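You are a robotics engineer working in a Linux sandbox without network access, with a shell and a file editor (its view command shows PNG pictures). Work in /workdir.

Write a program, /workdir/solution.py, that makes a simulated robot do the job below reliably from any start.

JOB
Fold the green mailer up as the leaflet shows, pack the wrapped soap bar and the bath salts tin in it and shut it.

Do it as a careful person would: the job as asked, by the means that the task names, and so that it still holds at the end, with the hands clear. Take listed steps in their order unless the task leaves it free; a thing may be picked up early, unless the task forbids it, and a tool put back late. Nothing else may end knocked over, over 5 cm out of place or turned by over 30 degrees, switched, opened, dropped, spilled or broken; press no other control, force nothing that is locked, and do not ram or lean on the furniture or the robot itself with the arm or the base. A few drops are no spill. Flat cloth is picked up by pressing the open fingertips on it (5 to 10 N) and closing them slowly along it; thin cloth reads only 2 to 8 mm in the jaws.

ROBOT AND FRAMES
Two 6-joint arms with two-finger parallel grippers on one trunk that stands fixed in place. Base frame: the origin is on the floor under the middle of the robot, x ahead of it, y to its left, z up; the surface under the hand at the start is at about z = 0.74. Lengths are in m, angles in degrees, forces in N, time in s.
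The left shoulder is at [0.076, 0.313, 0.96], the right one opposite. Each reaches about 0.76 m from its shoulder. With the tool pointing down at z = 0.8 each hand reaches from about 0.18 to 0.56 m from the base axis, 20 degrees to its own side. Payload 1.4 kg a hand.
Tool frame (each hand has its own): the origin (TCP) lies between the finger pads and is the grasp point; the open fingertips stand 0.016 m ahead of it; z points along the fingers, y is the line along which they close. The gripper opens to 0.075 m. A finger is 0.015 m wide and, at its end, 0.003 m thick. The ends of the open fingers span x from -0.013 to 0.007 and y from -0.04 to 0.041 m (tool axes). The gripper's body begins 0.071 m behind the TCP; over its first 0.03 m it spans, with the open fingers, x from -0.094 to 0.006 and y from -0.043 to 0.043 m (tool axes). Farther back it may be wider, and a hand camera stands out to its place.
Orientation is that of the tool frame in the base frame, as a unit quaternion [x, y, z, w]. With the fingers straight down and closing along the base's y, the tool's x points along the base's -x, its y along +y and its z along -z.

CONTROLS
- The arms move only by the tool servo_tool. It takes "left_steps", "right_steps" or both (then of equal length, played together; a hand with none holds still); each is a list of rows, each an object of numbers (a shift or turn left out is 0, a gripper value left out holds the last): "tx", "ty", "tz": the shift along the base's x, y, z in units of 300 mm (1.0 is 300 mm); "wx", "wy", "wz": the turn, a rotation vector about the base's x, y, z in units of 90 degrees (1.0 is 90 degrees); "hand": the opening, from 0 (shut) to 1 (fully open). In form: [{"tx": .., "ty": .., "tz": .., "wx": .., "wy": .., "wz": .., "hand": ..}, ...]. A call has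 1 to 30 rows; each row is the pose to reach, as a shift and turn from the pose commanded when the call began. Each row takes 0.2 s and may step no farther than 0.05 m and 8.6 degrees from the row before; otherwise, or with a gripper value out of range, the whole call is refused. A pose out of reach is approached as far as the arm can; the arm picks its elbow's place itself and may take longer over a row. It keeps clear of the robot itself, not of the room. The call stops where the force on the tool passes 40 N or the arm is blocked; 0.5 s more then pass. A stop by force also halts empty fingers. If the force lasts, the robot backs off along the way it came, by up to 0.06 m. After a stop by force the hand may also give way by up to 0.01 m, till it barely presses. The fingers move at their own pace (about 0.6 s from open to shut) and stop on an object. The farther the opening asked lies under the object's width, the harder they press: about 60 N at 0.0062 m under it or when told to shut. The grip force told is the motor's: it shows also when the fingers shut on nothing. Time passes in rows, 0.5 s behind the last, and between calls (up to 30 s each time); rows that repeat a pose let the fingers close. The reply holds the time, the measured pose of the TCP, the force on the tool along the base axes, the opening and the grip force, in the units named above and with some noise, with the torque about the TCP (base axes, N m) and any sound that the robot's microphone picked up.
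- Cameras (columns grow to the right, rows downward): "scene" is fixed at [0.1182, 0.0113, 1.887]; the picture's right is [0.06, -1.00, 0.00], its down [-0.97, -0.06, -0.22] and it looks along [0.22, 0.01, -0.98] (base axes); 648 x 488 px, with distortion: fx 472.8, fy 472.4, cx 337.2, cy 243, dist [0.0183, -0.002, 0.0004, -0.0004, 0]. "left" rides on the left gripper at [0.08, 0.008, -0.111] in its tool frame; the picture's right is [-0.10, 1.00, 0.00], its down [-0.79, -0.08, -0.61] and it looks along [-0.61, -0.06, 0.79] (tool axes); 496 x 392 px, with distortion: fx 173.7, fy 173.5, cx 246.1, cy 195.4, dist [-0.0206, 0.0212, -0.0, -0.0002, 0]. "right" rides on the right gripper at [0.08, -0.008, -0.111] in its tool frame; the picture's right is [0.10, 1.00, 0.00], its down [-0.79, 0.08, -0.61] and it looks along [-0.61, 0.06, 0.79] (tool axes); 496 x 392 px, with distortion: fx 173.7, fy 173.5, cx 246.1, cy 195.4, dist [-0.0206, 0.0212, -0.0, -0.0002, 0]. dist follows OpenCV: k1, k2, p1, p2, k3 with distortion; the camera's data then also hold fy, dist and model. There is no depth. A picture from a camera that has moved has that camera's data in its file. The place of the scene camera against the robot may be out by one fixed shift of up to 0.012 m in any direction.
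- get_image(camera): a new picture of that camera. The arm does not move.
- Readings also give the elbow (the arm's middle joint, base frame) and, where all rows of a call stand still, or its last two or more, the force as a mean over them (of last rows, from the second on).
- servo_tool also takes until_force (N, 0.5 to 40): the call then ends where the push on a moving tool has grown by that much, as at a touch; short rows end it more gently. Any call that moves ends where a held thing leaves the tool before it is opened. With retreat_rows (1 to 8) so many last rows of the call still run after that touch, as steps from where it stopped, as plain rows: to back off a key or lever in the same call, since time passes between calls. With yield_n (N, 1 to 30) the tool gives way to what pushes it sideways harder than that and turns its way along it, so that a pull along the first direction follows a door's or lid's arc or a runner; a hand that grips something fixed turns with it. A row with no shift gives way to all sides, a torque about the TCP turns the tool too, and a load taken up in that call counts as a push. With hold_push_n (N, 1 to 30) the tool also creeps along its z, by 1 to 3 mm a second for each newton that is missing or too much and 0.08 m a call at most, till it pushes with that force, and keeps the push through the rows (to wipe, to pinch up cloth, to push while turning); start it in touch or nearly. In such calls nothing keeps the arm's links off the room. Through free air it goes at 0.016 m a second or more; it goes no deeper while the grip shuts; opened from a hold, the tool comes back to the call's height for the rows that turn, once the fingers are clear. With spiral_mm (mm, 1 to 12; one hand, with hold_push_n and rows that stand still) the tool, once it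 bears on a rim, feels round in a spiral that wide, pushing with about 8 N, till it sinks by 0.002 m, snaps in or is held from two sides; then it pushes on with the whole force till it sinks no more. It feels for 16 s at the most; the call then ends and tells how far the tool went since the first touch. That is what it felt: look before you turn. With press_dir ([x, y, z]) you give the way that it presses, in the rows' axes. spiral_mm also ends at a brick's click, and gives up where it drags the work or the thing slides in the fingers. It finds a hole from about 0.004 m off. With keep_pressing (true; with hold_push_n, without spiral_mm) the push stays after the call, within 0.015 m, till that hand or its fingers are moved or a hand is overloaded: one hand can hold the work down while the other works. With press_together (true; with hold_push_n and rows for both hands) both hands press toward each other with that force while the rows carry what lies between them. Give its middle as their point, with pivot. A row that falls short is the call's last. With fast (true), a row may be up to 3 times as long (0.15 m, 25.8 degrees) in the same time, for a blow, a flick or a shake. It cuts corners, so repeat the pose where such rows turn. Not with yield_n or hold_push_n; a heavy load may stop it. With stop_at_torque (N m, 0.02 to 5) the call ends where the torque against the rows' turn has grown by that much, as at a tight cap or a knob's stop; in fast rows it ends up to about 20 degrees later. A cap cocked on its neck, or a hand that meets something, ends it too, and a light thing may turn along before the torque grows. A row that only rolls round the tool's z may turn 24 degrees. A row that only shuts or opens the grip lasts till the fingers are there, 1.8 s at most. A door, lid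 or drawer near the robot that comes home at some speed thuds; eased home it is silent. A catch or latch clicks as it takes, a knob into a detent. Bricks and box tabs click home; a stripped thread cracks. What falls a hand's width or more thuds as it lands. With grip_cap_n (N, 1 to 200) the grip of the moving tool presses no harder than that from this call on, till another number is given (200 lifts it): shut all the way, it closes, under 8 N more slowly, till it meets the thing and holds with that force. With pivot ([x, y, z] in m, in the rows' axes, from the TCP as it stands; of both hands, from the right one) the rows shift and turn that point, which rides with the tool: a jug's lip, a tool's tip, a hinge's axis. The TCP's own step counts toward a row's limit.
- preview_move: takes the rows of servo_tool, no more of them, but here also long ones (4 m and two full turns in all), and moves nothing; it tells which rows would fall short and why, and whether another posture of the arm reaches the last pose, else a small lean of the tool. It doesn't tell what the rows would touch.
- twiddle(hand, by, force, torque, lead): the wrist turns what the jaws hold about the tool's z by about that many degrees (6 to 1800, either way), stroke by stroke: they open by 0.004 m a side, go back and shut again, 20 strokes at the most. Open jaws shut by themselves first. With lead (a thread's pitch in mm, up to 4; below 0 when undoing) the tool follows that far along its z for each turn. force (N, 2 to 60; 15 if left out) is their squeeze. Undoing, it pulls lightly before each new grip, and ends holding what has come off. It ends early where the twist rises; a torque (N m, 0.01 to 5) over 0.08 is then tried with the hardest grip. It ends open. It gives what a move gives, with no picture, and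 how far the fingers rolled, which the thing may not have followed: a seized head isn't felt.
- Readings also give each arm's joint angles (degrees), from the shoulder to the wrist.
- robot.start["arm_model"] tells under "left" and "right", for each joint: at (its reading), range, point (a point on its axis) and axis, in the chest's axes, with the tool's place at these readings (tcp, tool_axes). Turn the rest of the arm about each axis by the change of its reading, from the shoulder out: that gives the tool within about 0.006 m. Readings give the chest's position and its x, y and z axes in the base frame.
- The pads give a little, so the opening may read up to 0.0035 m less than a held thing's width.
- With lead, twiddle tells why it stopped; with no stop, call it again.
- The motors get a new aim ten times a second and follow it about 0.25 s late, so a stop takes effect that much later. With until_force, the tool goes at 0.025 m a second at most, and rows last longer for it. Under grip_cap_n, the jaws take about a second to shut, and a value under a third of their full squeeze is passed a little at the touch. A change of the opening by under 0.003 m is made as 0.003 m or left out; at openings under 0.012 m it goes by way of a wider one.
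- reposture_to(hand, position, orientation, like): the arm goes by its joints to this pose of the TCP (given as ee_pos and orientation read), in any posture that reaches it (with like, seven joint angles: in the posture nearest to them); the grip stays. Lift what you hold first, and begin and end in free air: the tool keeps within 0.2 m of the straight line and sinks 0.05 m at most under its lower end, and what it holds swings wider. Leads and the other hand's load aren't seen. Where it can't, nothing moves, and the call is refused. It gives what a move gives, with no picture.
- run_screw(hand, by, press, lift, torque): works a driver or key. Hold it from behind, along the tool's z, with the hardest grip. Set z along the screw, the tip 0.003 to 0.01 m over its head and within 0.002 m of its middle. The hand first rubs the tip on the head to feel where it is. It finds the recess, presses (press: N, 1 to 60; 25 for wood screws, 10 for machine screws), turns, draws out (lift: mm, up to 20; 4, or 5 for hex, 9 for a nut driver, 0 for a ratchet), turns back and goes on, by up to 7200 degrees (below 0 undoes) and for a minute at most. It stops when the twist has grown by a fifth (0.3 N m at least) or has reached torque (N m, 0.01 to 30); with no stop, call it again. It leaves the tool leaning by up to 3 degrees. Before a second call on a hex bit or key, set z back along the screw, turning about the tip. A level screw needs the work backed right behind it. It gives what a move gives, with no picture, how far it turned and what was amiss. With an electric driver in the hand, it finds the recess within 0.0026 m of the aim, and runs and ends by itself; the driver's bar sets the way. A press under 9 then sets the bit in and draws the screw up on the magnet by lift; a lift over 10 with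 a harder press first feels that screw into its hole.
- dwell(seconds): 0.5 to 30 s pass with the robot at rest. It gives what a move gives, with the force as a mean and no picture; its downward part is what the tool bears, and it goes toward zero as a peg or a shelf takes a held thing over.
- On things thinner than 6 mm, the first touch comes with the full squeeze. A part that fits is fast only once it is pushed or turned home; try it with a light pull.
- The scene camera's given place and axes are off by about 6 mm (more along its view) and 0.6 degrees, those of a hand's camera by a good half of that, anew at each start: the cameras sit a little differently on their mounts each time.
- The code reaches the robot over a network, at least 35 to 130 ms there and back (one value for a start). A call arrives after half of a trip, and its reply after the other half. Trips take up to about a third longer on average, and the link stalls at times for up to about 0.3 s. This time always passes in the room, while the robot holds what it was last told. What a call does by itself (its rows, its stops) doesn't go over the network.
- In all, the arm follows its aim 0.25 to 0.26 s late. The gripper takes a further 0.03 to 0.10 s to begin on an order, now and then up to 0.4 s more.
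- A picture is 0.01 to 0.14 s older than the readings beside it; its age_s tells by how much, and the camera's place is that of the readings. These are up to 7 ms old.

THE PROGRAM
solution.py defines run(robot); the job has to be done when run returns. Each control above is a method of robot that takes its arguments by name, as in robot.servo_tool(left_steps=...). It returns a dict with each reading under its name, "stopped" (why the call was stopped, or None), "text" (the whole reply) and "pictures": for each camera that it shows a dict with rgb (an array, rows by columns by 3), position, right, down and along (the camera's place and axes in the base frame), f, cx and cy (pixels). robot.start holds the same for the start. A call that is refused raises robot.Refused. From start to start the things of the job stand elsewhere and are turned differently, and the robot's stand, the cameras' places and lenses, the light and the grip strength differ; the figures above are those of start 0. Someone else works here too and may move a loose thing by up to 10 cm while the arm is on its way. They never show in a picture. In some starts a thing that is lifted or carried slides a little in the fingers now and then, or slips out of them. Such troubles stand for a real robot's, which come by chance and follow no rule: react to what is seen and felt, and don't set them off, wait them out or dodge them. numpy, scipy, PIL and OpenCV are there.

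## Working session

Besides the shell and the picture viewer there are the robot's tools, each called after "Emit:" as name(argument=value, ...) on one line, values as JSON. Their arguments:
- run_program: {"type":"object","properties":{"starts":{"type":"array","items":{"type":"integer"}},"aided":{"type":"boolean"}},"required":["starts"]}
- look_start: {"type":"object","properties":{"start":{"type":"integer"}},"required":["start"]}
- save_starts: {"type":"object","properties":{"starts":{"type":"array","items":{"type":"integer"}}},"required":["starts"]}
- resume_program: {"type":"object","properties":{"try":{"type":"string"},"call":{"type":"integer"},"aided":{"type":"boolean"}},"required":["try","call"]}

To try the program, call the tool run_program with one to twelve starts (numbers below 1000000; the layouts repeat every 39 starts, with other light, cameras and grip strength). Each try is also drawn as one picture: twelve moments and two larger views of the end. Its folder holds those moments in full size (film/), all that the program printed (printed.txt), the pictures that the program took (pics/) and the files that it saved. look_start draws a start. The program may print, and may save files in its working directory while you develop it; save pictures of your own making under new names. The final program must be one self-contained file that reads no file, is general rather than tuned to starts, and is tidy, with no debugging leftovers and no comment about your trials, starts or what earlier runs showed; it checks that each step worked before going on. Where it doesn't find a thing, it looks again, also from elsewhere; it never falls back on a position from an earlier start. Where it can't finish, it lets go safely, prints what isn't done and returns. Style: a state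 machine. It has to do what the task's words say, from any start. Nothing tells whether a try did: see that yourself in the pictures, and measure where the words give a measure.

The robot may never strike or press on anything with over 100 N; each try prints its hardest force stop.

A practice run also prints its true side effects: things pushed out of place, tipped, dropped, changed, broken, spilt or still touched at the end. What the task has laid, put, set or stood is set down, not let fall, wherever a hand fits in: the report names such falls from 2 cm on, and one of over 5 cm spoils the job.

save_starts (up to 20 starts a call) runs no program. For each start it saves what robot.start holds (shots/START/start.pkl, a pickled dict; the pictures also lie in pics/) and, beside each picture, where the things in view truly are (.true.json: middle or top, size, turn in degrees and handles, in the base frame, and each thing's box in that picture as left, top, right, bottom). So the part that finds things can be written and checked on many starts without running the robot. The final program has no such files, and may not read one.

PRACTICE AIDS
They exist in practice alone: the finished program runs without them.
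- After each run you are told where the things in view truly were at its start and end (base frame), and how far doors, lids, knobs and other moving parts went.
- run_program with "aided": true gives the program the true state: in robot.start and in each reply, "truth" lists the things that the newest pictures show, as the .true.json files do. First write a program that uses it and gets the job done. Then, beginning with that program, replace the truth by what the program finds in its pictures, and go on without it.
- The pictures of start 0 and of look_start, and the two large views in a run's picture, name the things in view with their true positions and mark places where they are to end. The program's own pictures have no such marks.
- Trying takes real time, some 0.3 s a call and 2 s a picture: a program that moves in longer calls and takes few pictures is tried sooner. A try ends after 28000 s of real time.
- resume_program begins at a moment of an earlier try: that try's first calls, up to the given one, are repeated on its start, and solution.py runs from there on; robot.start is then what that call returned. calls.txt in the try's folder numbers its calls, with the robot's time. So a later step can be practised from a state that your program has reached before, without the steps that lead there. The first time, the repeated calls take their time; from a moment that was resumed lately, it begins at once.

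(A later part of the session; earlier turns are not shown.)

```bash
cd /workdir && cat src/h_fold.py src/i_walls.py src/j_lid.py
```

```text
    # ------------------------------------------------------------ hand poses about the mailer

    def axes(self, s, lean):
        """The axes of the hand on side s, for lean = (outward, toward the robot, twist).

        Upright and untwisted, the fingers close across the mailer's width and the camera is toward the robot;
        twisted by 90 degrees, the camera is on the hand's own side.
        """
        return self.box.pose.R @ rx(lean[1]) @ ry(s * lean[0]) @ rz(s * lean[2]) @ aim(-UP, (0, -1, 0))

    def key(self, s, x, y, z, lean, grip=0.0, **more):
        """A key at a place given in mm in the mailer's axes, with x counted toward the hand's own side."""
        return Key(self.box.at(s * x, y, z), self.axes(s, lean), grip, **more)

    def go(self, s, keys, **more):
        self.rig.move(**{HAND[s]: keys}, **more)

    def ready(self, s, grip=0.0):
        return self.key(s, 215, -30, 150, (25, 10, 45), grip)

    @staticmethod
    def backed(key, by):
        """The key drawn back along the fingers."""
        return Key(key.pose(vec(0, 0, -by)), key.pose.R, key.grip)

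    @staticmethod
    def raised(key, by):
        return Key(key.pose.t + by * UP, key.pose.R, key.grip)

    def pin(self, s, x, y, lean, force, via=()):
        """Holds the base down with the shut fingers."""
        self.go(s, [*via, self.key(s, x, y, 40, lean), self.key(s, x, y, 12, lean),
                    self.key(s, x, y, 3, lean, speed=0.04), self.key(s, x, y, 1, lean, push=-force * UP, wait=1)])

    def let_up(self, s):
        """The keys that take the pressing fingers off without dragging what they press on."""
        pose = self.rig.tip(HAND[s])
        return [Key(pose.t, pose.R, push=self.rig.keys[HAND[s]].push / 3), Key(pose.t + 0.015 * UP, pose.R)]

    # ------------------------------------------------------------ folding

    def tip_up(self, s, panel, edge, normal, lean, stages, force):
        """Bends an edge up off the table by friction: the overhanging fingers push against it and rise quickly.

        stages are the creases' angles on the way.
        """
        box, R = self.box, self.axes(s, lean)
        out = box.way(*unit((s * normal[0], normal[1], 0)))

        def key(point, gap, push=0.0, down=0.0, speed=0.03, wait=0):
            return Key(point + out * gap / 1000, R, 0.0, -push * out - down * UP, wait, speed)

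        now = box.at(s * edge[0], edge[1], 0, panel)
        below = (now[2] - TABLE - 0.002) * UP
        foot, path = now - below, [box.folded(**stage).at(s * edge[0], edge[1], 0, panel) - below for stage in stages]
        gap = 2 + 1000 * below[2] * 0.3
        self.go(s, [key(foot + 0.06 * UP, gap + 9, speed=None), key(foot + 0.012 * UP, gap + 9, speed=0.1),
                    key(foot, gap + 8), key(foot, gap + 8, 0, 3)])
        self.go(s, [key(foot, 2, force, 3), key(foot, 2, force, 0.5, wait=1)])
        self.go(s, [*[key(point, 2, force, speed=0.07) for point in path], key(path[-1], 2, force, wait=1),
                    key(path[-1], 6, speed=0.1), key(path[-1], 30, speed=0.1)])

    def on_face(self, s, panel, plan, angle, rest, gap=0.0, speed=0.06):
        """The key at which the shut fingers hold a panel at this angle by its outer face.

        plan gives, for some angles, the hand's lean and the point of the panel that the fingertips bear on.
        """
        bent = self.box.folded(**{panel: angle})
        *lean, x, y = between(plan, angle)
        _, crease, axis, outline = PANELS[panel]
        lever = abs(np.cross((*axis, 0), mm(s * x, y, 0) - mm(*crease, 0))[2])
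        sprung = np.clip(angle - rest, 0, YIELD + (1 - SET) * (angle - YIELD)) if angle > 0 else 0
        force = CREASE * CREASE_LENGTH[panel] * np.radians(sprung) / lever
        R = self.axes(s, lean)
        gap += bent.pierced(panel, Pose(bent.at(s * x, y, 0, panel), R)(FINGERS))
        return Key(bent.at(s * x, y, -gap, panel), R, 0.0, force * bent.way(0, 0, 1, panel), speed=speed)

    def press_over(self, s, panel, plan, start, end, hold):
        """With the fingers behind a panel: folds it from start to end, holds it, and lets it spring back gently."""
        rest, sprung_to = self.box.angles[panel], SET * (end - YIELD) - 10
        self.go(s, [self.on_face(s, panel, plan, a, rest) for a in steps(start, end, 8)])
        self.rig.trim(HAND[s], self.box.folded(**{panel: end}).way(0, 0, 1, panel)[None])
        self.peek(s, f'pressed {panel} {end}')
        self.rig.wait(hold)
        back = [self.on_face(s, panel, plan, a, sprung_to + 22, speed=0.09) for a in steps(end, sprung_to, 10)]
        self.go(s, [*back, self.backed(back[-1], 0.07)])

    def fold(self, s, panel, plan, end, hold):
        """Reaches behind a panel that stands off the table and folds it to this angle."""
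        rest = self.box.angles[panel]
        behind = self.on_face(s, panel, plan, rest - 6, rest, gap=8)
        start = self.raised(behind, 0.07) if behind.pose.R[2, 2] < -0.7 else self.backed(behind, 0.07)
        self.go(s, [start, behind], settle=0)
        self.press_over(s, panel, plan, rest - 6, end, hold)


    # ------------------------------------------------------------ the front and back walls

    def on_wing(self, back, lid, wing, grip, force=0.0, low=0.0, out=0.0, **more):
        """The key at which the right hand has the lid's right wing between its fingers."""
        box, slant = self.box.folded(back=back, lid=lid, wingR=wing), -18
        R = aim(box.way(-cos(slant), sin(slant), 0, 'wingR'), box.way(0, -1, 0, 'wingR'))
        return Key(box.at(94 + out * cos(slant), 178 - out * sin(slant), -low, 'wingR'), R, grip,
                   force * box.way(0, 0, 1, 'back'), **more)

    def fold_back_wall(self):
        """Takes the raised lid by its wing and folds the back wall over with it, the lid staying upright."""
        lid, key = self.box.angles['lid'], self.on_wing
        self.go(1, [key(0, lid, 42, 0.046, low=16, out=out, speed=speed)
                    for out, speed in ((90, None), (45, 0.08), (3, 0.05))])
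        self.go(1, [key(3, lid + 5, 37, 0.02, low=5, speed=0.04), key(5, lid + 10, 30, 0.006, speed=0.04)])
        self.go(1, key(5, lid + 10, 30, 0.0, wait=5), squeeze=40)
        self.peek(1, 'gripped')
        self.go(1, [key(a, lid + 12, 26, 0.0, 0.8) for a in steps(10, 55, 10)] +
                [key(a, np.interp(a, (55, 160), (lid + 12, -68)), 22, 0.0, np.interp(a, (140, 160), (2, 3.5)))
                 for a in steps(63, 160, 10)], speed=0.08)
        self.rig.trim('right', self.box.folded(back=160).way(0, 0, 1, 'back')[None])
        self.peek(1, 'back over')
        self.rig.wait(12)
        self.go(1, [key(a, np.interp(a, (88, 160), (-24, -68)), np.interp(a, (88, 160), (0, 22)), 0.0,
                        np.interp(a, (88, 160), (0, 2))) for a in steps(150, 88, 10)], speed=0.08)
        self.go(1, [key(88, -24, 0, 0.04, wait=3), key(88, -24, 5, 0.04, out=70)])
        self.go(1, [self.key(1, 220, 60, 150, (50, 0, 20)), self.ready(1)])

    def fold_front_wall(self):
        """Pushes the raised front wall up by its edge, then over by its face."""
        box, rest = self.box, self.box.angles['front']

        def key(angle, gap, push=0.0, down=0.0, lift=0.0, speed=0.04):
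            edge = box.folded(front=angle).at(40, -117.6, 0, 'front')
            return Key(edge + box.way(0, -gap / 1000) + (lift - 0.008) * UP, self.axes(1, between(FRONT_PLAN, angle)[:3]),
                       0.0, push * box.way(0, 1, 0.5 * (angle > rest)) - down * UP, speed=speed)

        self.go(1, [key(rest, 10, lift=0.07, speed=None), key(rest, 10, lift=0.02, speed=0.08), key(rest, 10),
                    key(rest, 10, 0, 1), key(rest, 2, 3, 1), key(rest, 2, 3)])
        self.go(1, [key(a, 2, np.interp(a, (40, 60), (3, 2.5))) for a in steps(rest, 60, 5)])
        self.peek(1, '60')
        self.press_over(1, 'front', FRONT_PLAN, 70, 150, 10)

    def touch_up(self, s, panel, plan):
        """Pushes a wall that leans outward upright."""
        rest = self.box.angles[panel]
        behind = self.on_face(s, panel, plan, rest - 4, rest, gap=7)
        start = self.backed(behind, 0.07)
        self.go(s, [start, behind, *[self.on_face(s, panel, plan, a, rest - 12) for a in (rest, 97)]])
        self.rig.trim(HAND[s], self.box.way(0, 1)[None], most=0.006)
        self.peek(s, 'touch up')
        self.go(s, [behind, start])

    # ------------------------------------------------------------ the side walls

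    def on_flap(self, s, outer, top, inner, reach, side, force, opening=0.0, off=3.5, **more):
        """The key at which one finger bears on the inner wall, reach mm from its crease, with these creases' angles."""
        letter = LETTER[s]
        box = self.box.folded(**{'outer' + letter: outer, 'top' + letter: top, 'inner' + letter: inner})
        R = self.axes(s, (side, 12, 0))
        out = R[:, 1] * np.sign(R[:, 1] @ box.way(s, 0))
        way = unit(box.way(0, 0, 1, 'top' + letter) + box.way(0, 0, 1, 'inner' + letter))
        return Key(box.at(s * (157.6 + reach), -8, -off, 'inner' + letter) + out * opening / 2000, R, opening / 1000,
                   force * way, **more)

    def roll_side(self, s):
        """Slides under the raised flap, stands the outer wall up and rolls the inner wall in over the ears."""
        def flap(*a, **more):
            return self.on_flap(s, *a, **more)

        self.go(s, [self.key(s, 245, -20, 60, (30, 10, 0)), self.key(s, 236, -8, 14, (54, 10, 0)),
                    *[self.key(s, x, -8, z, (54, 10, 0), speed=0.05) for x, z in ((230, 4), (200, 3), (170, 4))]])
        self.go(s, [flap(15, 10, 42, 11, 52, 1.5), flap(35, 10, 40, 11, 45, 1.5), flap(55, 10, 35, 11, 38, 1.5),
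                    flap(75, 10, 32, 10, 32, 1.5), flap(91, 12, 28, 10, 28, 1.5)], speed=0.06)
        self.peek(s, 'outer up')
        self.go(s, flap(91, 35, 28, 10, 24, 3.5, 28, wait=2), speed=0.04)
        self.peek(s, '35')
        self.go(s, flap(91, 65, 28, 10, 18, 4, 28, off=2.5), speed=0.04)
        self.peek(s, '65')
        self.go(s, flap(91, 92, 28, 10, 10, 4, 28, off=1.5), speed=0.04)
        self.peek(s, '92')
        self.go(s, flap(90, 90, 45, 22, 5, 3, 28, off=1), speed=0.04)
        self.peek(s, '135')
        self.go(s, [flap(90, 90, 60, 32, 2, 2.5, 28, off=1), flap(90, 90, 75, 40, 0, 2, 22, off=1)], speed=0.04)
        self.peek(s, 'rolled')
        self.go(s, [self.key(s, 88.4, y, z, (0, front, 0), 0.018) for y, z, front in ((-8, 22, 15), (10, 30, 35), (30, 30, 52))],
                speed=0.06)
        self.peek(s, 'leaned')
        lean, clicks = (0, 52, 0), self.rig.clicks
        for force in (12, 16):
            self.go(s, self.key(s, 88.4, 30, 28, lean, wait=7), squeeze=3)
            self.peek(s, 'pinched')
            self.go(s, self.key(s, 88.4, 30, 21, lean, push=-force * UP, wait=3), speed=0.02)
            self.peek(s, 'pressed')
            self.go(s, self.key(s, 88.4, 30, 28, lean, 0.016, wait=2), speed=0.04)
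            if self.rig.clicks > clicks:
                break
        self.go(s, [self.key(s, 88.4, 30, 30, lean, 0.03, wait=1), self.key(s, 88.4, 0, 90, (0, 40, 0), 0.03), self.ready(s)])

    def fold_ears(self, s):
        self.fold(s, 'earB' + LETTER[s], BACK_EAR_PLAN, 155, 5)
        self.go(s, [self.key(s, 220, 20, 130, (35, 10, 45)), self.ready(s)])
        self.fold(s, 'earF' + LETTER[s], FRONT_EAR_PLAN, 158, 5)
        self.go(s, self.ready(s))

    def change_pin(self, s):
        """The hand on side s takes over holding the base down."""
        lean = (8, 12, 0)
        self.go(-s, [*self.let_up(-s), self.key(-s, 52, -32, 100, lean), self.ready(-s)])
        self.pin(s, 48, -18, lean, 16, [self.key(s, 52, -32, 110, lean)])


    # ------------------------------------------------------------ the lid's flaps

    def on_tuck(self, lid, tuck, grip, out=0.0, askew=0.0, **more):
        """The key at which the right hand has the tuck flap's right end between its fingers."""
        box, slant = self.box.folded(lid=lid, tuck=tuck), 15
        R = box.panels['tuck'].R @ ry(-askew) @ aim((-cos(slant), -sin(slant), 0), (0, -1, 0))
        return Key(box.at(58, 249, 0, 'tuck') - R[:, 2] * out / 1000, R, grip, **more)

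    def fold_tuck(self, end=112):
        """Takes the tuck flap by its end and rolls it over."""
        lid, tuck, key = self.box.angles['lid'], self.box.angles['tuck'], self.on_tuck
        self.go(1, [key(lid + 12, tuck - 12, 0.06, 90, 22), key(lid + 4, tuck, 0.06, 45, 18),
                    key(lid + 4, tuck, 0.06, 0, 8, speed=0.06), key(lid + 5, tuck, 0.03)])
        self.go(1, key(lid + 5, tuck, 0.0, wait=5), squeeze=40)
        self.peek(1, 'tuck gripped')
        self.go(1, [key(np.interp(a, (60, end), (lid + 5, 66 - end)), a, 0.0) for a in steps(tuck, end, 10)], speed=0.08)
        self.peek(1, 'tuck over')
        self.rig.wait(2)
        rest = SET * (end - YIELD)
        self.go(1, [key(np.interp(a, (rest, end), (lid, 66 - end)), a, 0.0) for a in steps(end, rest, 10)], speed=0.08)
        self.go(1, [key(lid, rest, 0.03, wait=2), key(lid, rest, 0.03, 45), key(lid + 8, rest, 0.03, 80, 15)])

    def at_wing(self, s, out, front, opening, **more):
        """The key at which the foremost fingertip stands this far (mm) out from the wing's crease and before the lid."""
        box, slant = self.box, 5
        R = box.panels['lid'].R @ ry(-s * 15) @ aim((-s * cos(slant), -sin(slant), 0), (0, -1, 0))
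        across = R[:, 1] * np.sign(R[:, 1] @ box.way(0, 0, 1, 'lid'))
        return Key(box.at(s * (82.6 + out), 173, front, 'lid') - across * opening / 2000, R, opening / 1000, **more)

    def fold_wing(self, s, gap=21, hold=6):
        """Sweeps a wing round with one finger, the other passing behind the lid, and pinches it over."""
        rest = self.box.angles['wing' + LETTER[s]]

        def key(*a, **more):
            return self.at_wing(s, *a, **more)

        behind = 53 * sin(rest) - 20
        self.go(s, [key(110, behind + 40, 10), key(85, behind, 10), key(42, behind, 10, speed=0.08)])
        sweep = [key(42 * cos(a) + 2, 42 * sin(a) + np.interp(a, (0, 20, 45, 75, 100), (-2, 8, 10, 3, 0)),
                     np.interp(a, (20, 75), (10, 56))) for a in steps(rest, 105, 15)]
        for k in sweep:
            self.go(s, k, speed=0.06); self.peek(s, 'sweep')
        self.go(s, [key(-24, 32, 48), key(-31, 22, 34)], speed=0.05, squeeze=20)
        self.peek(s, 'under')
        self.go(s, key(-36, gap - 10, gap, wait=2), speed=0.04)
        self.peek(s, 'pinched')
        self.rig.wait(hold)
        self.go(s, [key(-30, 24, 36), key(-12, 38, 50), key(12, 40, 50), key(70, 50, 50)], speed=0.08)

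    # ------------------------------------------------------------ shutting

    def on_lid(self, lid, force, gap=0.0, reach=95, drag=0.0, **more):
        """The key at which the left hand's shut fingers hold the lid at this angle by its outer face."""
        box, R = self.box.folded(lid=lid), self.axes(-1, (42, 0, 0))
        gap += box.pierced('lid', Pose(box.at(0, 118 + reach, 0, 'lid'), R)(FINGERS))
        return Key(box.at(0, 118 + reach, -gap, 'lid'), R, 0.0, force * box.way(0, -drag, 1, 'lid'), **more)

    def crease_lid(self):
        """Swings the lid down, its wings going inside, while the other hand keeps the mailer from sliding."""
        lid, lean = self.box.angles['lid'], (38, 23, 100)

        def swing(first, last):
            return [self.on_lid(a, np.interp(a, (lid, 10), (0, 1)), 0, np.interp(a, (0, 85), (98, 75)), np.interp(a, (0, 25), (0, 1)))
                    for a in steps(first, last, 10)]

        behind = self.on_lid(lid, 0, 12)
        self.rig.move(left=[self.key(-1, 160, 100, 200, (42, 10, 0)),
                            Key(behind.pose.t + self.box.way(-0.06, 0.01, 0.05), behind.pose.R), behind],
                      right=[self.key(1, 60, -100, 100, lean), self.key(1, -8, -78, 38, lean), self.key(1, -8, -60, 36, lean)])
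        self.peek(-1, 'behind')
        self.rig.move(speed=0.06, left=swing(lid, 30), right=self.key(1, -8, -60, 36, lean, push=self.box.way(0, 0.6)))
        self.peek(-1, '30'); rep(self, 'right')
        self.go(1, [self.key(1, -8, -75, 36, lean), self.key(1, 90, -110, 70, lean), self.ready(1)])
        self.peek(-1, 'alone')
        self.go(-1, swing(30, 86), speed=0.06)
        self.peek(-1, '86')
        self.rig.wait(8)
        back = [self.on_lid(a, 0.5, 0, 75) for a in (75, 60, 45, 35)]
        self.go(-1, [*back, self.raised(back[-1], 0.05), self.ready(-1)], speed=0.08)

    def behind_tuck(self, lid, tuck, force, gap=0.0, **more):
        """The key at which the right hand's shut fingers hold the tuck flap at this angle by its outer face."""
        box, R = self.box.folded(lid=lid, tuck=tuck), self.axes(1, (30, 35, 100))
        gap += box.pierced('tuck', Pose(box.at(5, 260, 0, 'tuck'), R)(FINGERS))
        return Key(box.at(5, 260, -gap, 'tuck'), R, 0.0, force * box.way(0, 0, 1, 'tuck'), **more)

    def tuck_in(self):
        """With the left fingers behind the mailer, one right finger bends the tuck flap in and draws it down."""
        lid, tuck, lean = self.box.angles['lid'], self.box.angles['tuck'], (48, 0, 90)
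        self.go(-1, [self.key(-1, 140, 110, 100, lean), self.key(-1, -50, 116, 40, lean), self.key(-1, -60, 112, 8, lean),
                     self.key(-1, -60, 101, 4, lean, speed=0.04), self.key(-1, -60, 101, 2, lean, push=-6 * UP)])
        start = self.behind_tuck(lid, tuck, 0, 10)
        self.go(1, [self.backed(start, 0.06), start])
        self.peek(1, 'at tuck'); rep(self, 'left')
        for a, b, push in ((lid + 2, 72, 1), (lid + 3, 90, 1.7), (lid + 4, 112, 2.3), (59, 114, 2.3), (70, 110, 2)):
            self.go(1, self.behind_tuck(a, b, push), speed=0.04)
            self.peek(1, f'{a} {b}')
        self.go(1, [self.behind_tuck(70, 110, 0, 14), self.key(1, 40, -100, 120, (30, 35, 100)), self.ready(1)])
        self.go(-1, [*self.let_up(-1), self.key(-1, -45, 115, 40, lean), self.key(-1, 60, 110, 150, lean)])

    def press_lid(self):
        lid = self.box.angles['lid']
        self.go(-1, [self.raised(self.on_lid(lid, 0, 10), 0.03), self.on_lid(lid, 0, 10)])
        self.go(-1, [self.on_lid(a, 1.5, drag=0.3) for a in steps(lid, 90, 8)] + [self.on_lid(91, 6)], speed=0.04)
        self.peek(-1, 'down')
        self.rig.wait(8)
        self.go(-1, [*self.let_up(-1), self.raised(self.on_lid(90, 0), 0.07), self.ready(-1)])
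```

```bash
cd /workdir && cat exp/dev.py exp/ops.py mk.py lg last tmp/dry.py tmp/base.py; cat exp/e65.py exp/e66.py; cat tmp/plan.py
```

```text
import pickle, builtins, base64, time, zlib
np.set_printoptions(precision=4, suppress=True, linewidth=220)
def note(*a):
    with open('log.txt','a') as f: builtins.print(*a,file=f)
TNAME={'front wall':'front','back wall':'back','lid':'lid','tuck flap':'tuck'}
for _s,_n in (('right','R'),('left','L')):
    for _a,_b in (('outer wall','outer'),('wall top','top'),('inner wall','inner'),('front ear','earF'),('back ear','earB'),('lid wing','wing')): TNAME[f'{_s} {_a}']=_b+_n
class Spy:
    """dev: counts calls, keeps the truth"""
    def __init__(s,robot,start=None,n=0): s.r=robot; s.start=start or robot.start; s.n=n; s.truth={}; s.fresh={}; s.Refused=robot.Refused
    def __getattr__(s,k):
        if k.startswith('__') or k=='r': raise AttributeError(k)
        def f(**kw):
            out=getattr(s.r,k)(**kw); s.n+=1
            if k=='servo_tool':
                s.fresh={}
                for l in out['text'].split('\n'):
                    if not l.startswith(('clock','left_','right_','chest','left joints','right joints')): note('   TEXT',s.n,l)
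            for t in out.get('truth',[]) if k=='get_image' else []:
                n=t['name'].replace('green mailer ',''); n=TNAME.get(n,n); s.truth[n]=t; s.fresh[n]=t
            return out
        return f
    def __getstate__(s): return {k:v for k,v in s.__dict__.items() if k not in('r','Refused')}
    def __setstate__(s,d): s.__dict__.update(d)
def tstr(T):
    m=T.get('green mailer'); s=f"M {m['centre']} yaw {m['yaw']} tilt {m['tilt']} " if m else ''
    return s+' '.join(f"{k}={T[k]['now']:.0f}" for k in NAMES if k in T and abs(T[k]['now'])>=0.5)
def tell(job,tag='',cams=('scene',)):
    vs=[job.rig.look(c) for c in cams]; note(f'[{job.rig.robot.n}]',tag,tstr(job.rig.robot.fresh)); return vs
def rep(job,name,tag=''):
    rig=job.rig; e=rig.tip(name).minus(rig.keys[name].pose)
    loc=job.box.pose.inverse()(rig.tip(name).t)*1000 if job.box is not None else ''
    note(f'   [{rig.robot.n}]',tag,name,'tip',np.round(rig.tip(name).t,4),'box',np.round(loc,1),'err',np.round(e[:3]*1000,1),np.round(np.degrees(e[3:]),1),'F',rig.reply[name+'_ft_force'],'w',rig.width(name))
def true_box(job):
    T=job.rig.robot.truth; m=T['green mailer']
    return Mailer.lying(*m['centre'][:2],m['yaw'],{k:T[k]['now'] for k in NAMES[1:] if k in T})
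def _enc(o):
    if type(o).__name__ in ('Pose','Arm','Rig','Key','Mailer','Job','Spy','Edge','Thing'):
        return {'__cls__':type(o).__name__,'d':{k:_enc(v) for k,v in (o.__getstate__() if isinstance(o,Spy) else o.__dict__).items() if k not in('start','views')}}
    if isinstance(o,dict): return {k:_enc(v) for k,v in o.items() if k not in('pictures',)}
    if isinstance(o,(list,tuple)): return type(o)(_enc(v) for v in o)
    return o
def _dec(o):
    if isinstance(o,dict) and '__cls__' in o:
        c=globals()[o['__cls__']]; x=c.__new__(c); x.__dict__.update({k:_dec(v) for k,v in o['d'].items()}); return x
    if isinstance(o,dict): return {k:_dec(v) for k,v in o.items()}
    if isinstance(o,(list,tuple)): return type(o)(_dec(v) for v in o)
    return o
def save(job,tag=''):
    n=job.rig.robot.n; pickle.dump(_enc(job),open(f'state_{n}.pkl','wb')); note(f'SAVED call {n} t={job.rig.reply["clock"]}',tag)
def begin(robot):
    if STATE is None: return Job(Spy(robot))
    job=_dec(pickle.loads(zlib.decompress(base64.b64decode(STATE)))); job.rig.robot.r=robot; job.rig.robot.Refused=robot.Refused; return job
_look=Rig.look
def _look2(self,name):
    v=_look(self,name); n=self.robot.n
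    pickle.dump(dict(name=name,rgb=v.rgb,t=v.pose.t,R=v.pose.R,f=v.f,c=v.c,k=v.k,truth=dict(self.robot.fresh),tips={h:(self.tip(h).t,self.tip(h).R,self.width(h)) for h in SIDES},q={h:self.arms[h].q for h in SIDES}),open(f'view_{n:04d}_{name}.pkl','wb'))
    return v
Rig.look=_look2
def run(robot):
    job=begin(robot)
    try: main(job)
    except Exception:
        import traceback; note(traceback.format_exc())
    save(job,'end')
def true_pose(job):
    T=job.rig.robot.truth; m=T['green mailer']; F=job.rig.robot.fresh
    yaw=m['yaw']
    ax=[(F[k]['pivot'],mm(*p,0)) for k,p in (('outerL',(-90.8,0)),('outerR',(90.8,0))) if k in F]
    if len(ax)==2: yaw=(yaw+yaw+wrap(heading(np.subtract(ax[1][0],ax[0][0]))-yaw))/2
    return Mailer.lying(*m['centre'][:2],yaw).pose
def sync(job,tag='',cams=('scene',)):
    """dev: the box from the truth"""
    vs=tell(job,tag,cams); T=job.rig.robot.truth
    if not hasattr(job,'shift'): job.shift=job.box.pose@true_pose(job).inverse()
    job.box=Mailer(job.shift@true_pose(job),{k:T[k]['now'] for k in NAMES[1:] if k in T}); return vs
def _peek(job,s,tag):
    tell(job,tag,(HAND[s],)); rep(job,HAND[s])
Job.peek=_peek
def obs(job,tag=''):
    sync(job,tag,('left','right','scene'))
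def fine(job,*names): note('     ',' '.join(f"{k}={job.rig.robot.truth[k]['now']}" for k in names))
Job.see=lambda job,tag='': obs(job,tag)
def dry(job,**angles):
    if 'DRY' in globals(): job.box=job.box.folded(**angles)
#!/usr/bin/env python3
"""mk.py exp.py [state.pkl] : builds a development solution.py"""
import sys,glob,base64,zlib,os
src=''.join(open(f).read() for f in sorted(glob.glob('/workdir/src/[a-y]_*.py')))
st='None' if len(sys.argv)<3 else repr(base64.b64encode(zlib.compress(open(sys.argv[2],'rb').read())).decode())
ops=open('/workdir/exp/ops.py').read() if os.path.exists('/workdir/exp/ops.py') else ''
open('/workdir/solution.py','w').write(src+open('/workdir/exp/dev.py').read()+f'\nSTATE={st}\n'+ops+open(sys.argv[1]).read())
compile(open('/workdir/solution.py').read(),'solution.py','exec')
#!/bin/bash
# lg [width] [drop-regex]: logs of the last run(s)
for d in $(ls -d /workdir/runs/* | grep "$(ls -d /workdir/runs/* | tail -1 | sed 's/_start.*//')"); do echo "== $d"; cat $d/log.txt | sed -E "s/ (${2:-zzz})=[-0-9]+//g" | cut -c1-${1:-230}; done
#!/bin/bash
# last cols scale [glob] : montage of the last run's pictures
d=$(ls -d /workdir/runs/* | tail -1)
python3 /workdir/tmp/mont.py /workdir/tmp/m.png $1 $2 $(ls $d/pics/${3:-*}.png | tail -${4:-12})
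"""dry.py exp.py state.pkl : runs main(job) without the robot; prints reach room and clearances per move"""
exec(open('/workdir/tmp/plan.py').read())
src=open('/workdir/exp/dev.py').read()
exec(src[:src.index('_look=Rig.look')].replace("def note(*a):\n    with open('log.txt','a') as f: builtins.print(*a,file=f)","note=print"))
DRY=True
job=_dec(pickle.load(open(sys.argv[2],'rb')))
for n in SIDES: ARMS[n]=job.rig.arms[n]
def nothing(*a,**k): return None
sync=obs=tell=rep=save=nothing; Job.peek=nothing
def arm_points(name,q,opening):
    arm=job.rig.arms[name]; _,P,A=arm.chain(q+arm.errors[:6])
    fore=unit(P[2]-P[3]); n=np.cross(A[3],fore); n*=np.sign(n[2]); el=P[2]+0.06*n-0.06*fore
    C=np.array(_cyl(P[4],P[4]-0.06*A[4],0.031)+_cyl(P[3]-0.036*A[3],P[3]+0.036*A[3],0.031)+_cyl(P[3],P[4],0.028)+_cyl(P[3],el,0.032)+_cyl(el,P[2],0.045)+_cyl(P[2]-0.05*A[2],P[2]+0.05*A[2],0.035)+_cyl(P[2],P[1],0.035))
    return arm.tip_pose(q)(cloud(opening)),C
cmd={n:(job.rig.arms[n].q+job.rig.arms[n].give(job.rig.arms[n].q,job.rig.keys[n].push),job.rig.width(n)) for n in SIDES}
T=[0.0]
def move(self,speed=0.15,settle=1,squeeze=None,**paths):
    paths={n:p if isinstance(p,list) else [p] for n,p in paths.items()}; rows=self.rows(paths,speed)
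    N=len(next(iter(rows.values()))); T[0]+=0.2*(N+settle)+0.6; worst={n:{} for n in paths}; rm={n:(99,0) for n in paths}; gap=(99,0)
    for i in range(N):
        for n in paths:
            arm=self.arms[n]; pose,g,push=rows[n][i]; arm.q,r=arm.angles_for(pose,arm.q); rm[n]=min(rm[n],(r,i))
            cmd[n]=(arm.q+arm.give(arm.q,push),cmd[n][1] if g is None else g); self.reply[n+'_width']=cmd[n][1]
            if job.box is not None:
                H,C=arm_points(n,arm.q,cmd[n][1]); P=np.vstack([H[cloud(cmd[n][1])[:,2]<-TIPZ],C])
                for k in NAMES[1:]:
                    if job.box.panels[k](OUTLINE[k])[:,2].max()>TABLE+0.004: worst[n][k]=min(worst[n].get(k,(99,0)),(pdist(P,job.box,k).min(),i))
                worst[n]['table']=min(worst[n].get('table',(99,0)),((P[:,2].min()-TABLE)*1000,i))
        if i%2==0 or i==N-1:
            A,B=(np.vstack(arm_points(n,*cmd[n]))[::2] for n in SIDES)
            gap=min(gap,(cKDTree(A).query(B,distance_upper_bound=0.1)[0].min()*1000,i))
            A,B=(np.vstack(arm_points(n,self.arms[n].q,cmd[n][1]))[::2] for n in SIDES)
            gap=min(gap,(cKDTree(A).query(B,distance_upper_bound=0.1)[0].min()*1000+0.01,i))
    for n,p in paths.items():
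        self.keys[n]=p[-1]; f=sys._getframe(1)
        while f.f_code.co_name in('go','<lambda>'): f=f.f_back
        print(f'{f.f_code.co_name}:{f.f_lineno} {n[0]} rows {N} room {rm[n][0]:.0f}@{rm[n][1]}'+(' !!!' if rm[n][0]<3 else ''),f'arm {gap[0]:.0f}@{gap[1]}'+(' !!!' if gap[0]<30 else '') if gap[0]<60 else '',' '.join(f'{k}{v[0]:.0f}@{v[1]}' for k,v in sorted(worst[n].items(),key=lambda kv:kv[1]) if v[0]<8))
TIPZ=0.022
Rig.move=move; Rig.trim=nothing; Rig.wait=nothing; Job.see=nothing; Rig.look=nothing
exec(open('/workdir/exp/ops.py').read().replace('Job.peek=_peek','').replace('Job.see=','_see=').replace('def obs(','def _obs('))
exec(compile(open(sys.argv[1]).read(),sys.argv[1],'exec'))
main(job); print('time',round(T[0]))
import pickle,glob,sys,json
exec(''.join(open(f).read() for f in sorted(glob.glob('/workdir/src/[a-y]_*.py'))))
np.set_printoptions(precision=3,suppress=True,linewidth=200)
note=print
def loadview(f):
    d=pickle.load(open(f,'rb'))
    v=View(dict(rgb=d['rgb'],position=d['t'],right=d['R'][:,0],down=d['R'][:,1],along=d['R'][:,2],f=d['f'][0],fy=d['f'][1],cx=d['c'][0],cy=d['c'][1],dist=d['k']),d['name']); v.d=d
    if 'q' in d and d['name']!='scene': v.q=d['q'][d['name']]
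    return v
def startof(s): return pickle.load(open(f'/workdir/shots/{s}/start.pkl','rb'))
def carry(job,s,pos,yaw,tilt,width,goal,gyaw):
    rig=job.rig; R=hand_axes(yaw,tilt); G=hand_axes(gyaw,tilt); p=job.shift(vec(*pos[:2],TABLE+0.005))
    job.go(s,[Key(p+0.1*UP,R,0.075),Key(p+0.03*UP,R,0.075),Key(p,R,0.075,speed=0.05)]); job.peek(s,'at thing')
    job.go(s,Key(p,R,0.0,wait=7),squeeze=20); job.peek(s,'gripped')
    g=job.box.at(*goal,6); side=job.box.at(s*170,0,0)
    job.go(s,[Key(p+0.03*UP,R,speed=0.06),Key(vec(*side[:2],TABLE+0.1),G),Key(g+0.085*UP,G)]); job.peek(s,'over')
    job.go(s,[Key(g+0.01*UP,G,speed=0.08),Key(g,G,push=-2*UP,speed=0.03,wait=1)]); job.peek(s,'down')
    job.go(s,[Key(g,G,width+0.007,wait=3),Key(g+0.09*UP,G,width+0.007,speed=0.08),job.ready(s)])
def main(job):
    rig=job.rig; s=-1; sync(job)
    T=rig.robot.truth; so=T['wrapped soap bar']; R=hand_axes(-50,25); p=job.shift(vec(*so['centre'][:2],TABLE+0.018)); g=vec(0.45,0.30,TABLE+0.018)
    job.go(-1,[Key(p+0.08*UP,R,0.0),Key(p+0.01*UP,R),Key(p,R,push=-4*UP,speed=0.03,wait=1),Key(g,R,push=-4*UP,speed=0.06),Key(g+0.05*UP,R),job.ready(-1)]); obs(job,'slid')
    so=T['wrapped soap bar']; ti=T['bath salts tin']; note(so,ti)
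    if 'DRY' in globals(): so['centre']=g
    carry(job,-1,so['centre'],(so['yaw']+90)%180-90,20,0.046,(-20,3),job.box.yaw+90); obs(job,'soap'); note(T['wrapped soap bar'])
    carry(job,1,ti['centre'],10,20,0.051,(38,0),job.box.yaw+180); obs(job,'tin'); note(T['bath salts tin']); save(job)
    job.shut(); obs(job,'shut'); save(job); rig.wait(20); obs(job,'later')
def main(job):
    rig=job.rig; sync(job)
    job.crease_lid(); obs(job,'creased'); save(job); dry(job,lid=46)
    job.tuck_in(); obs(job,'tucked'); save(job); dry(job,lid=68,tuck=103)
    job.press_lid(); obs(job,'shut'); save(job); rig.wait(15); obs(job,'later')
exec(open('/workdir/tmp/base.py').read())
import itertools
from scipy.spatial import cKDTree
START=startof(8)
ARMS={n:Arm(n,START) for n in SIDES}
HAND={-1:'left',1:'right'}
_cl={}
def cloud(opening=0.0):
    k=round(opening*1000)
    if k in _cl: return _cl[k]
    P=[]; g=k/2
    for z in np.r_[0:24:3,24:72:4]:
        x0=np.interp(z,[0,20,40,52,62,72],[-7,-26,-47,-64,-94,-94]); th=np.interp(z,[0,20,40,55,72],[2.5,8,15,24,24])
        for s in (-1,1):
            for x in np.linspace(x0,6,max(3,int((6-x0)/5))): P+=[(x,s*(g+th),-z)]+([(x,s*g,-z)] if k>4 else [])
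            for y in np.linspace(0,th,max(2,int(th/5))): P+=[(x0,s*(g+y),-z),(6,s*(g+y),-z)]
    for z in (72,80,88,97):
        w=max(44,g+24) if z<81 else 44
        for x in np.linspace(-94,6,18): P+=[(x,w,-z),(x,-w,-z)]
        for y in np.linspace(-w,w,16): P+=[(-94,y,-z),(6,y,-z)]
    for x in np.linspace(-94,6,12):
        for y in np.linspace(-44,44,10): P+=[(x,y,-72)]
    for z in range(100,230,8):
        r=30 if z<160 else 40
        for a in range(0,360,20): P.append((-44+r*cos(a),r*sin(a),-z))
    for z in (105,112,120):
        for y in (-20,-10,0,10,20): P.append((-94,y,-z))
    for x in range(-14,70,6): P.append((x,0,-133))
    for d in itertools.product((-1,0,1),repeat=3):
        if any(d): P.append(tuple(vec(82,0,-131)+17*unit(d)))
    _cl[k]=np.array(P)/1000; return _cl[k]
def polydist(P,Q):
    """distance of 2d points to polygon (0 inside)"""
    A=Q[:,:2]; B=np.roll(A,-1,0); d=B-A; w=P[:,None,:]-A[None]
    t=np.clip((w*d).sum(-1)/(d*d).sum(-1),0,1); dist=np.linalg.norm(w-t[...,None]*d,axis=-1).min(1)
    c=((A[:,1]>P[:,None,1])!=(B[:,1]>P[:,None,1]))&(w[...,0]<d[:,0]*w[...,1]/(d[:,1]+1e-15))
    return np.where(c.sum(1)%2==1,0,dist)
_GR={}
for _n in NAMES:
    Q=OUTLINE[_n]; lo=Q[:,:2].min(0)-0.06; hi=Q[:,:2].max(0)+0.06
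    X,Y=np.meshgrid(np.arange(lo[0],hi[0],0.001),np.arange(lo[1],hi[1],0.001),indexing='ij')
    _GR[_n]=(lo,polydist(np.c_[X.ravel(),Y.ravel()],Q).reshape(X.shape))
def pdist(P,box,n):
    L=box.panels[n].inverse()(P); lo,G=_GR[n]; ij=np.clip(np.round((L[:,:2]-lo)*1000).astype(int),0,np.array(G.shape)-1)
    return np.hypot(G[ij[:,0],ij[:,1]],L[:,2])*1000-1
def clear(pose,opening,box,touch=(),others=(),tipzone=-1):
    """dict of clearances in mm; panels in touch are only checked against the hand beyond the tip zone"""
    C=cloud(opening); P=pose(C); far=C[:,2]<-tipzone; out={}
    for n in NAMES:
        if n=='base' or (abs(box.panels[n].R[2,2]-1)<1e-4 and box.panels[n](OUTLINE[n][0])[2]<TABLE+0.002): continue
        D=pdist(P,box,n); out[n]=D.min() if n not in touch or D.min()<1.5 else D[C[:,2]<-0.022].min()+3
    out["table"]=(P[C[:,2]<-0.02,2].min()-TABLE-0.002)*1000
    for tree in others: out['hand']=tree.query(P[::3],distance_upper_bound=0.1)[0].min()*1000-12
    return out
def tree(pose,opening=0): return cKDTree(pose(cloud(opening)))
def lean(box,s,side=0,front=0,twist=0):
    return box.pose.R@rx(front)@ry(s*side)@rz(s*twist)@aim((0,0,-1),(0,-1,0))
_seed={}
def room(name,pose):
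    arm=ARMS[name]; a=heading(pose(mm(-44,0,-200))-vec(0.06,arm.side*0.3,0))
    if name not in _seed: _seed[name]=arm.angles_for(Pose((0.33,arm.side*0.1,0.85),hand_axes(-arm.side*40)),arm.q)[0]
    q,r=arm.angles_for(pose,_seed[name])
    return min(r,(175-np.degrees(q[2]))*0.5),np.degrees(q)
def search(s,path,grid,others=(),top=8,need=None,test=None):
    """path: list of (point, opening, box, touch); the same orientation all along"""
    res=[]
    for o in itertools.product(*grid):
        worst=(99,'')
        if test and not test(lean(path[0][2],s,*o)): continue
        for p,g,b,touch in path:
            c=clear(Pose(p,lean(b,s,*o)),g,b,touch,others); n=min(c,key=c.get); worst=min(worst,(c[n],n))
            if worst[0]<1: break
        if worst[0]<1: continue
        r=min(room(HAND[s],Pose(p+vec(dx,0,0),lean(b,s,*o)))[0] for p,g,b,touch in (path[0],path[len(path)//2],path[-1]) for dx in (-0.012,0.012))
        if r>2: res.append((min(worst[0],r*1.5,20)+0.02*(min(worst[0],40)+min(r,30)),o,round(worst[0],1),worst[1],round(r,1)))
    res.sort(reverse=True)
    for r in res[:top]: print('  ',r[1:])
    if not res: print('   none')
    return res
def draw(items,fn='/workdir/tmp/m.png',sc=1.1):
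    """items: list of (box,[(pose,opening)])"""
    rows=[]
    for box,hands in items:
        ims=[]
        for ax,org in (((0,1),(230,300)),((0,2),(230,330)),((1,2),(230,330))):
            im=np.full((int(400*sc),int(460*sc),3),255,np.uint8)
            def uv(P):
                L=box.pose.inverse()(P)*1000; return np.round(np.c_[org[0]+L[:,ax[0]],org[1]-(100 if ax==(0,1) else 0)-L[:,ax[1]]]*sc).astype(np.int32)
            for n in NAMES: cv2.polylines(im,[uv(box.panels[n](OUTLINE[n]))],True,(0,130,0),1,cv2.LINE_AA)
            for (pose,g),c in zip(hands,((0,0,200),(200,0,0),(0,160,220),(200,0,200))):
                for p in uv(pose(cloud(g))): cv2.circle(im,tuple(map(int,p)),1,c,-1)
            ims.append(im)
        rows.append(np.hstack(ims))
    cv2.imwrite(fn,np.vstack(rows))
B0=Mailer.lying(0.36,0,-90)
def ori(frames,a):
    F=np.array(frames,float); return [np.interp(a,F[:,0],F[:,k]) for k in (1,2,3)]
def check(s,fn,frames,angs,others=(),verbose=True):
    """fn(a)->(point,opening,box,touch)"""
    out=[]; 
    for a in angs:
        p,g,b,touch=fn(a); pose=Pose(p,lean(b,s,*ori(frames,a)))
        c=clear(pose,g,b,touch,others); n=min(c,key=c.get); r=min(room(HAND[s],Pose(p+vec(dx,0,0),pose.R))[0] for dx in (-0.01,0.01))
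        out.append((a,round(c[n]),n,round(r)))
    if verbose: print(frames,' '.join(f'{a}:{c}{n}/{r}' for a,c,n,r in out))
    return out
def optimise(s,fn,frames,angs,others=(),iters=300,cap=14):
    rng=np.random.default_rng(0)
    def score(F):
        o=check(s,fn,F,angs,others,False); v=np.array([min(c,r*1.2,cap) for a,c,n,r in o]); A=np.array(F,float)
        return v.min()+0.5*v.mean()-0.01*np.abs(np.diff(A[:,1:],axis=0)).sum()
    best=score(frames); F=np.array(frames)
    for i in range(iters):
        G=F.copy(); k=rng.integers(len(F)); d=rng.integers(-2,3,3)*5*(1+(i%5==0)); 
        if i%3==0: G[:,1:]+=d
        else: G[k,1:]+=d
        sc=score(G.tolist())
        if sc>best: best,F=sc,G
    check(s,fn,[tuple(f) for f in F.tolist()],angs,others); return F
def _cyl(a,b,r,n=12):
    u=unit(b-a); e=unit(np.cross(u,(0.3,0.5,0.8))); f=np.cross(u,e); L=np.linalg.norm(b-a)
    P=[a+u*t+r*(e*cos(k)+f*sin(k)) for t in np.linspace(0,L,max(2,int(L/0.015))) for k in range(0,360,360//n)]
    return P+[c+0.5*r*(e*cos(k)+f*sin(k)) for c in (a,b) for k in range(0,360,60)]
def armcloud(name,pose):
    r,q=room(name,pose); _,P,A=ARMS[name].chain(np.radians(q))
    fore=unit(P[2]-P[3]); n=np.cross(A[3],fore); n*=np.sign(n[2]); el=P[2]+0.06*n-0.06*fore
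    return np.array(_cyl(P[4],P[4]-0.06*A[4],0.031)+_cyl(P[3]-0.036*A[3],P[3]+0.036*A[3],0.031)+_cyl(P[3],P[4],0.028)+_cyl(P[3],el,0.032)+_cyl(el,P[2],0.045)+_cyl(P[2]-0.05*A[2],P[2]+0.05*A[2],0.035)+_cyl(P[2],P[1],0.035)),r
def whole(s,pose,opening=0):
    A,r=armcloud(HAND[s],pose); return np.vstack([pose(cloud(opening)),A]),r
def full(s,pose,opening,box,touch=(),other=None):
    """clearances incl. the arm; other = cKDTree of the other arm"""
    c=clear(pose,opening,box,touch); A,r=armcloud(HAND[s],pose)
    for n in c:
        if n!='table': c[n]=min(c[n],pdist(A,box,n).min())
    c['table']=min(c['table'],(A[:,2].min()-TABLE)*1000)
    if other is not None: c['arm']=min(99,other.query(np.vstack([pose(cloud(opening))[::2],A]),distance_upper_bound=0.12)[0].min()*1000)
    return c,r
def wtree(s,pose,opening=0): return cKDTree(whole(s,pose,opening)[0])
def short(c,r,lim=25): return f"r{r:.0f} "+','.join(f'{k}{v:.0f}' for k,v in sorted(c.items(),key=lambda kv:kv[1]) if v<lim or k=='arm')
def pushed(s,pose,force):
    """the commanded pose for a push"""
    arm=ARMS[HAND[s]]; q=np.radians(room(HAND[s],pose)[1]); return arm.tip_pose(q+arm.give(q,np.array(force,float)))
def finecloud(opening=0.0):
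    P=[]; g=opening*500
    for z in np.arange(0,73,1.0):
        x0=np.interp(z,[0,20,40,52,62,72],[-7,-26,-47,-64,-94,-94]); th=np.interp(z,[0,20,40,55,72],[2.5,8,15,24,24])
        for s in (-1,1):
            P+=[(x,s*(g+th),-z) for x in np.linspace(x0,6,max(3,int((6-x0)/1.5)))]
            P+=[(x,s*(g+y),-z) for y in np.linspace(0,th,max(2,int(th/2))) for x in (x0,6)]
    return np.array(P)/1000
FC=finecloud()
def contact(pose,box,panel,side=1,C=FC):
    """first contact of the hand coming from the panel's outer (side=1) face: flat x,y, and by how far it leads the tip's middle"""
    L=box.panels[panel].inverse()(pose(C)); ins=polydist(L[:,:2],OUTLINE[panel])==0
    if not ins.any(): return None
    L=L[ins]*1000; i=(side*L[:,2]).argmax(); t=box.panels[panel].inverse()(pose.t)*1000
    return np.round([L[i,0],L[i,1],side*(L[i,2]-t[2])]).astype(int).tolist()
```

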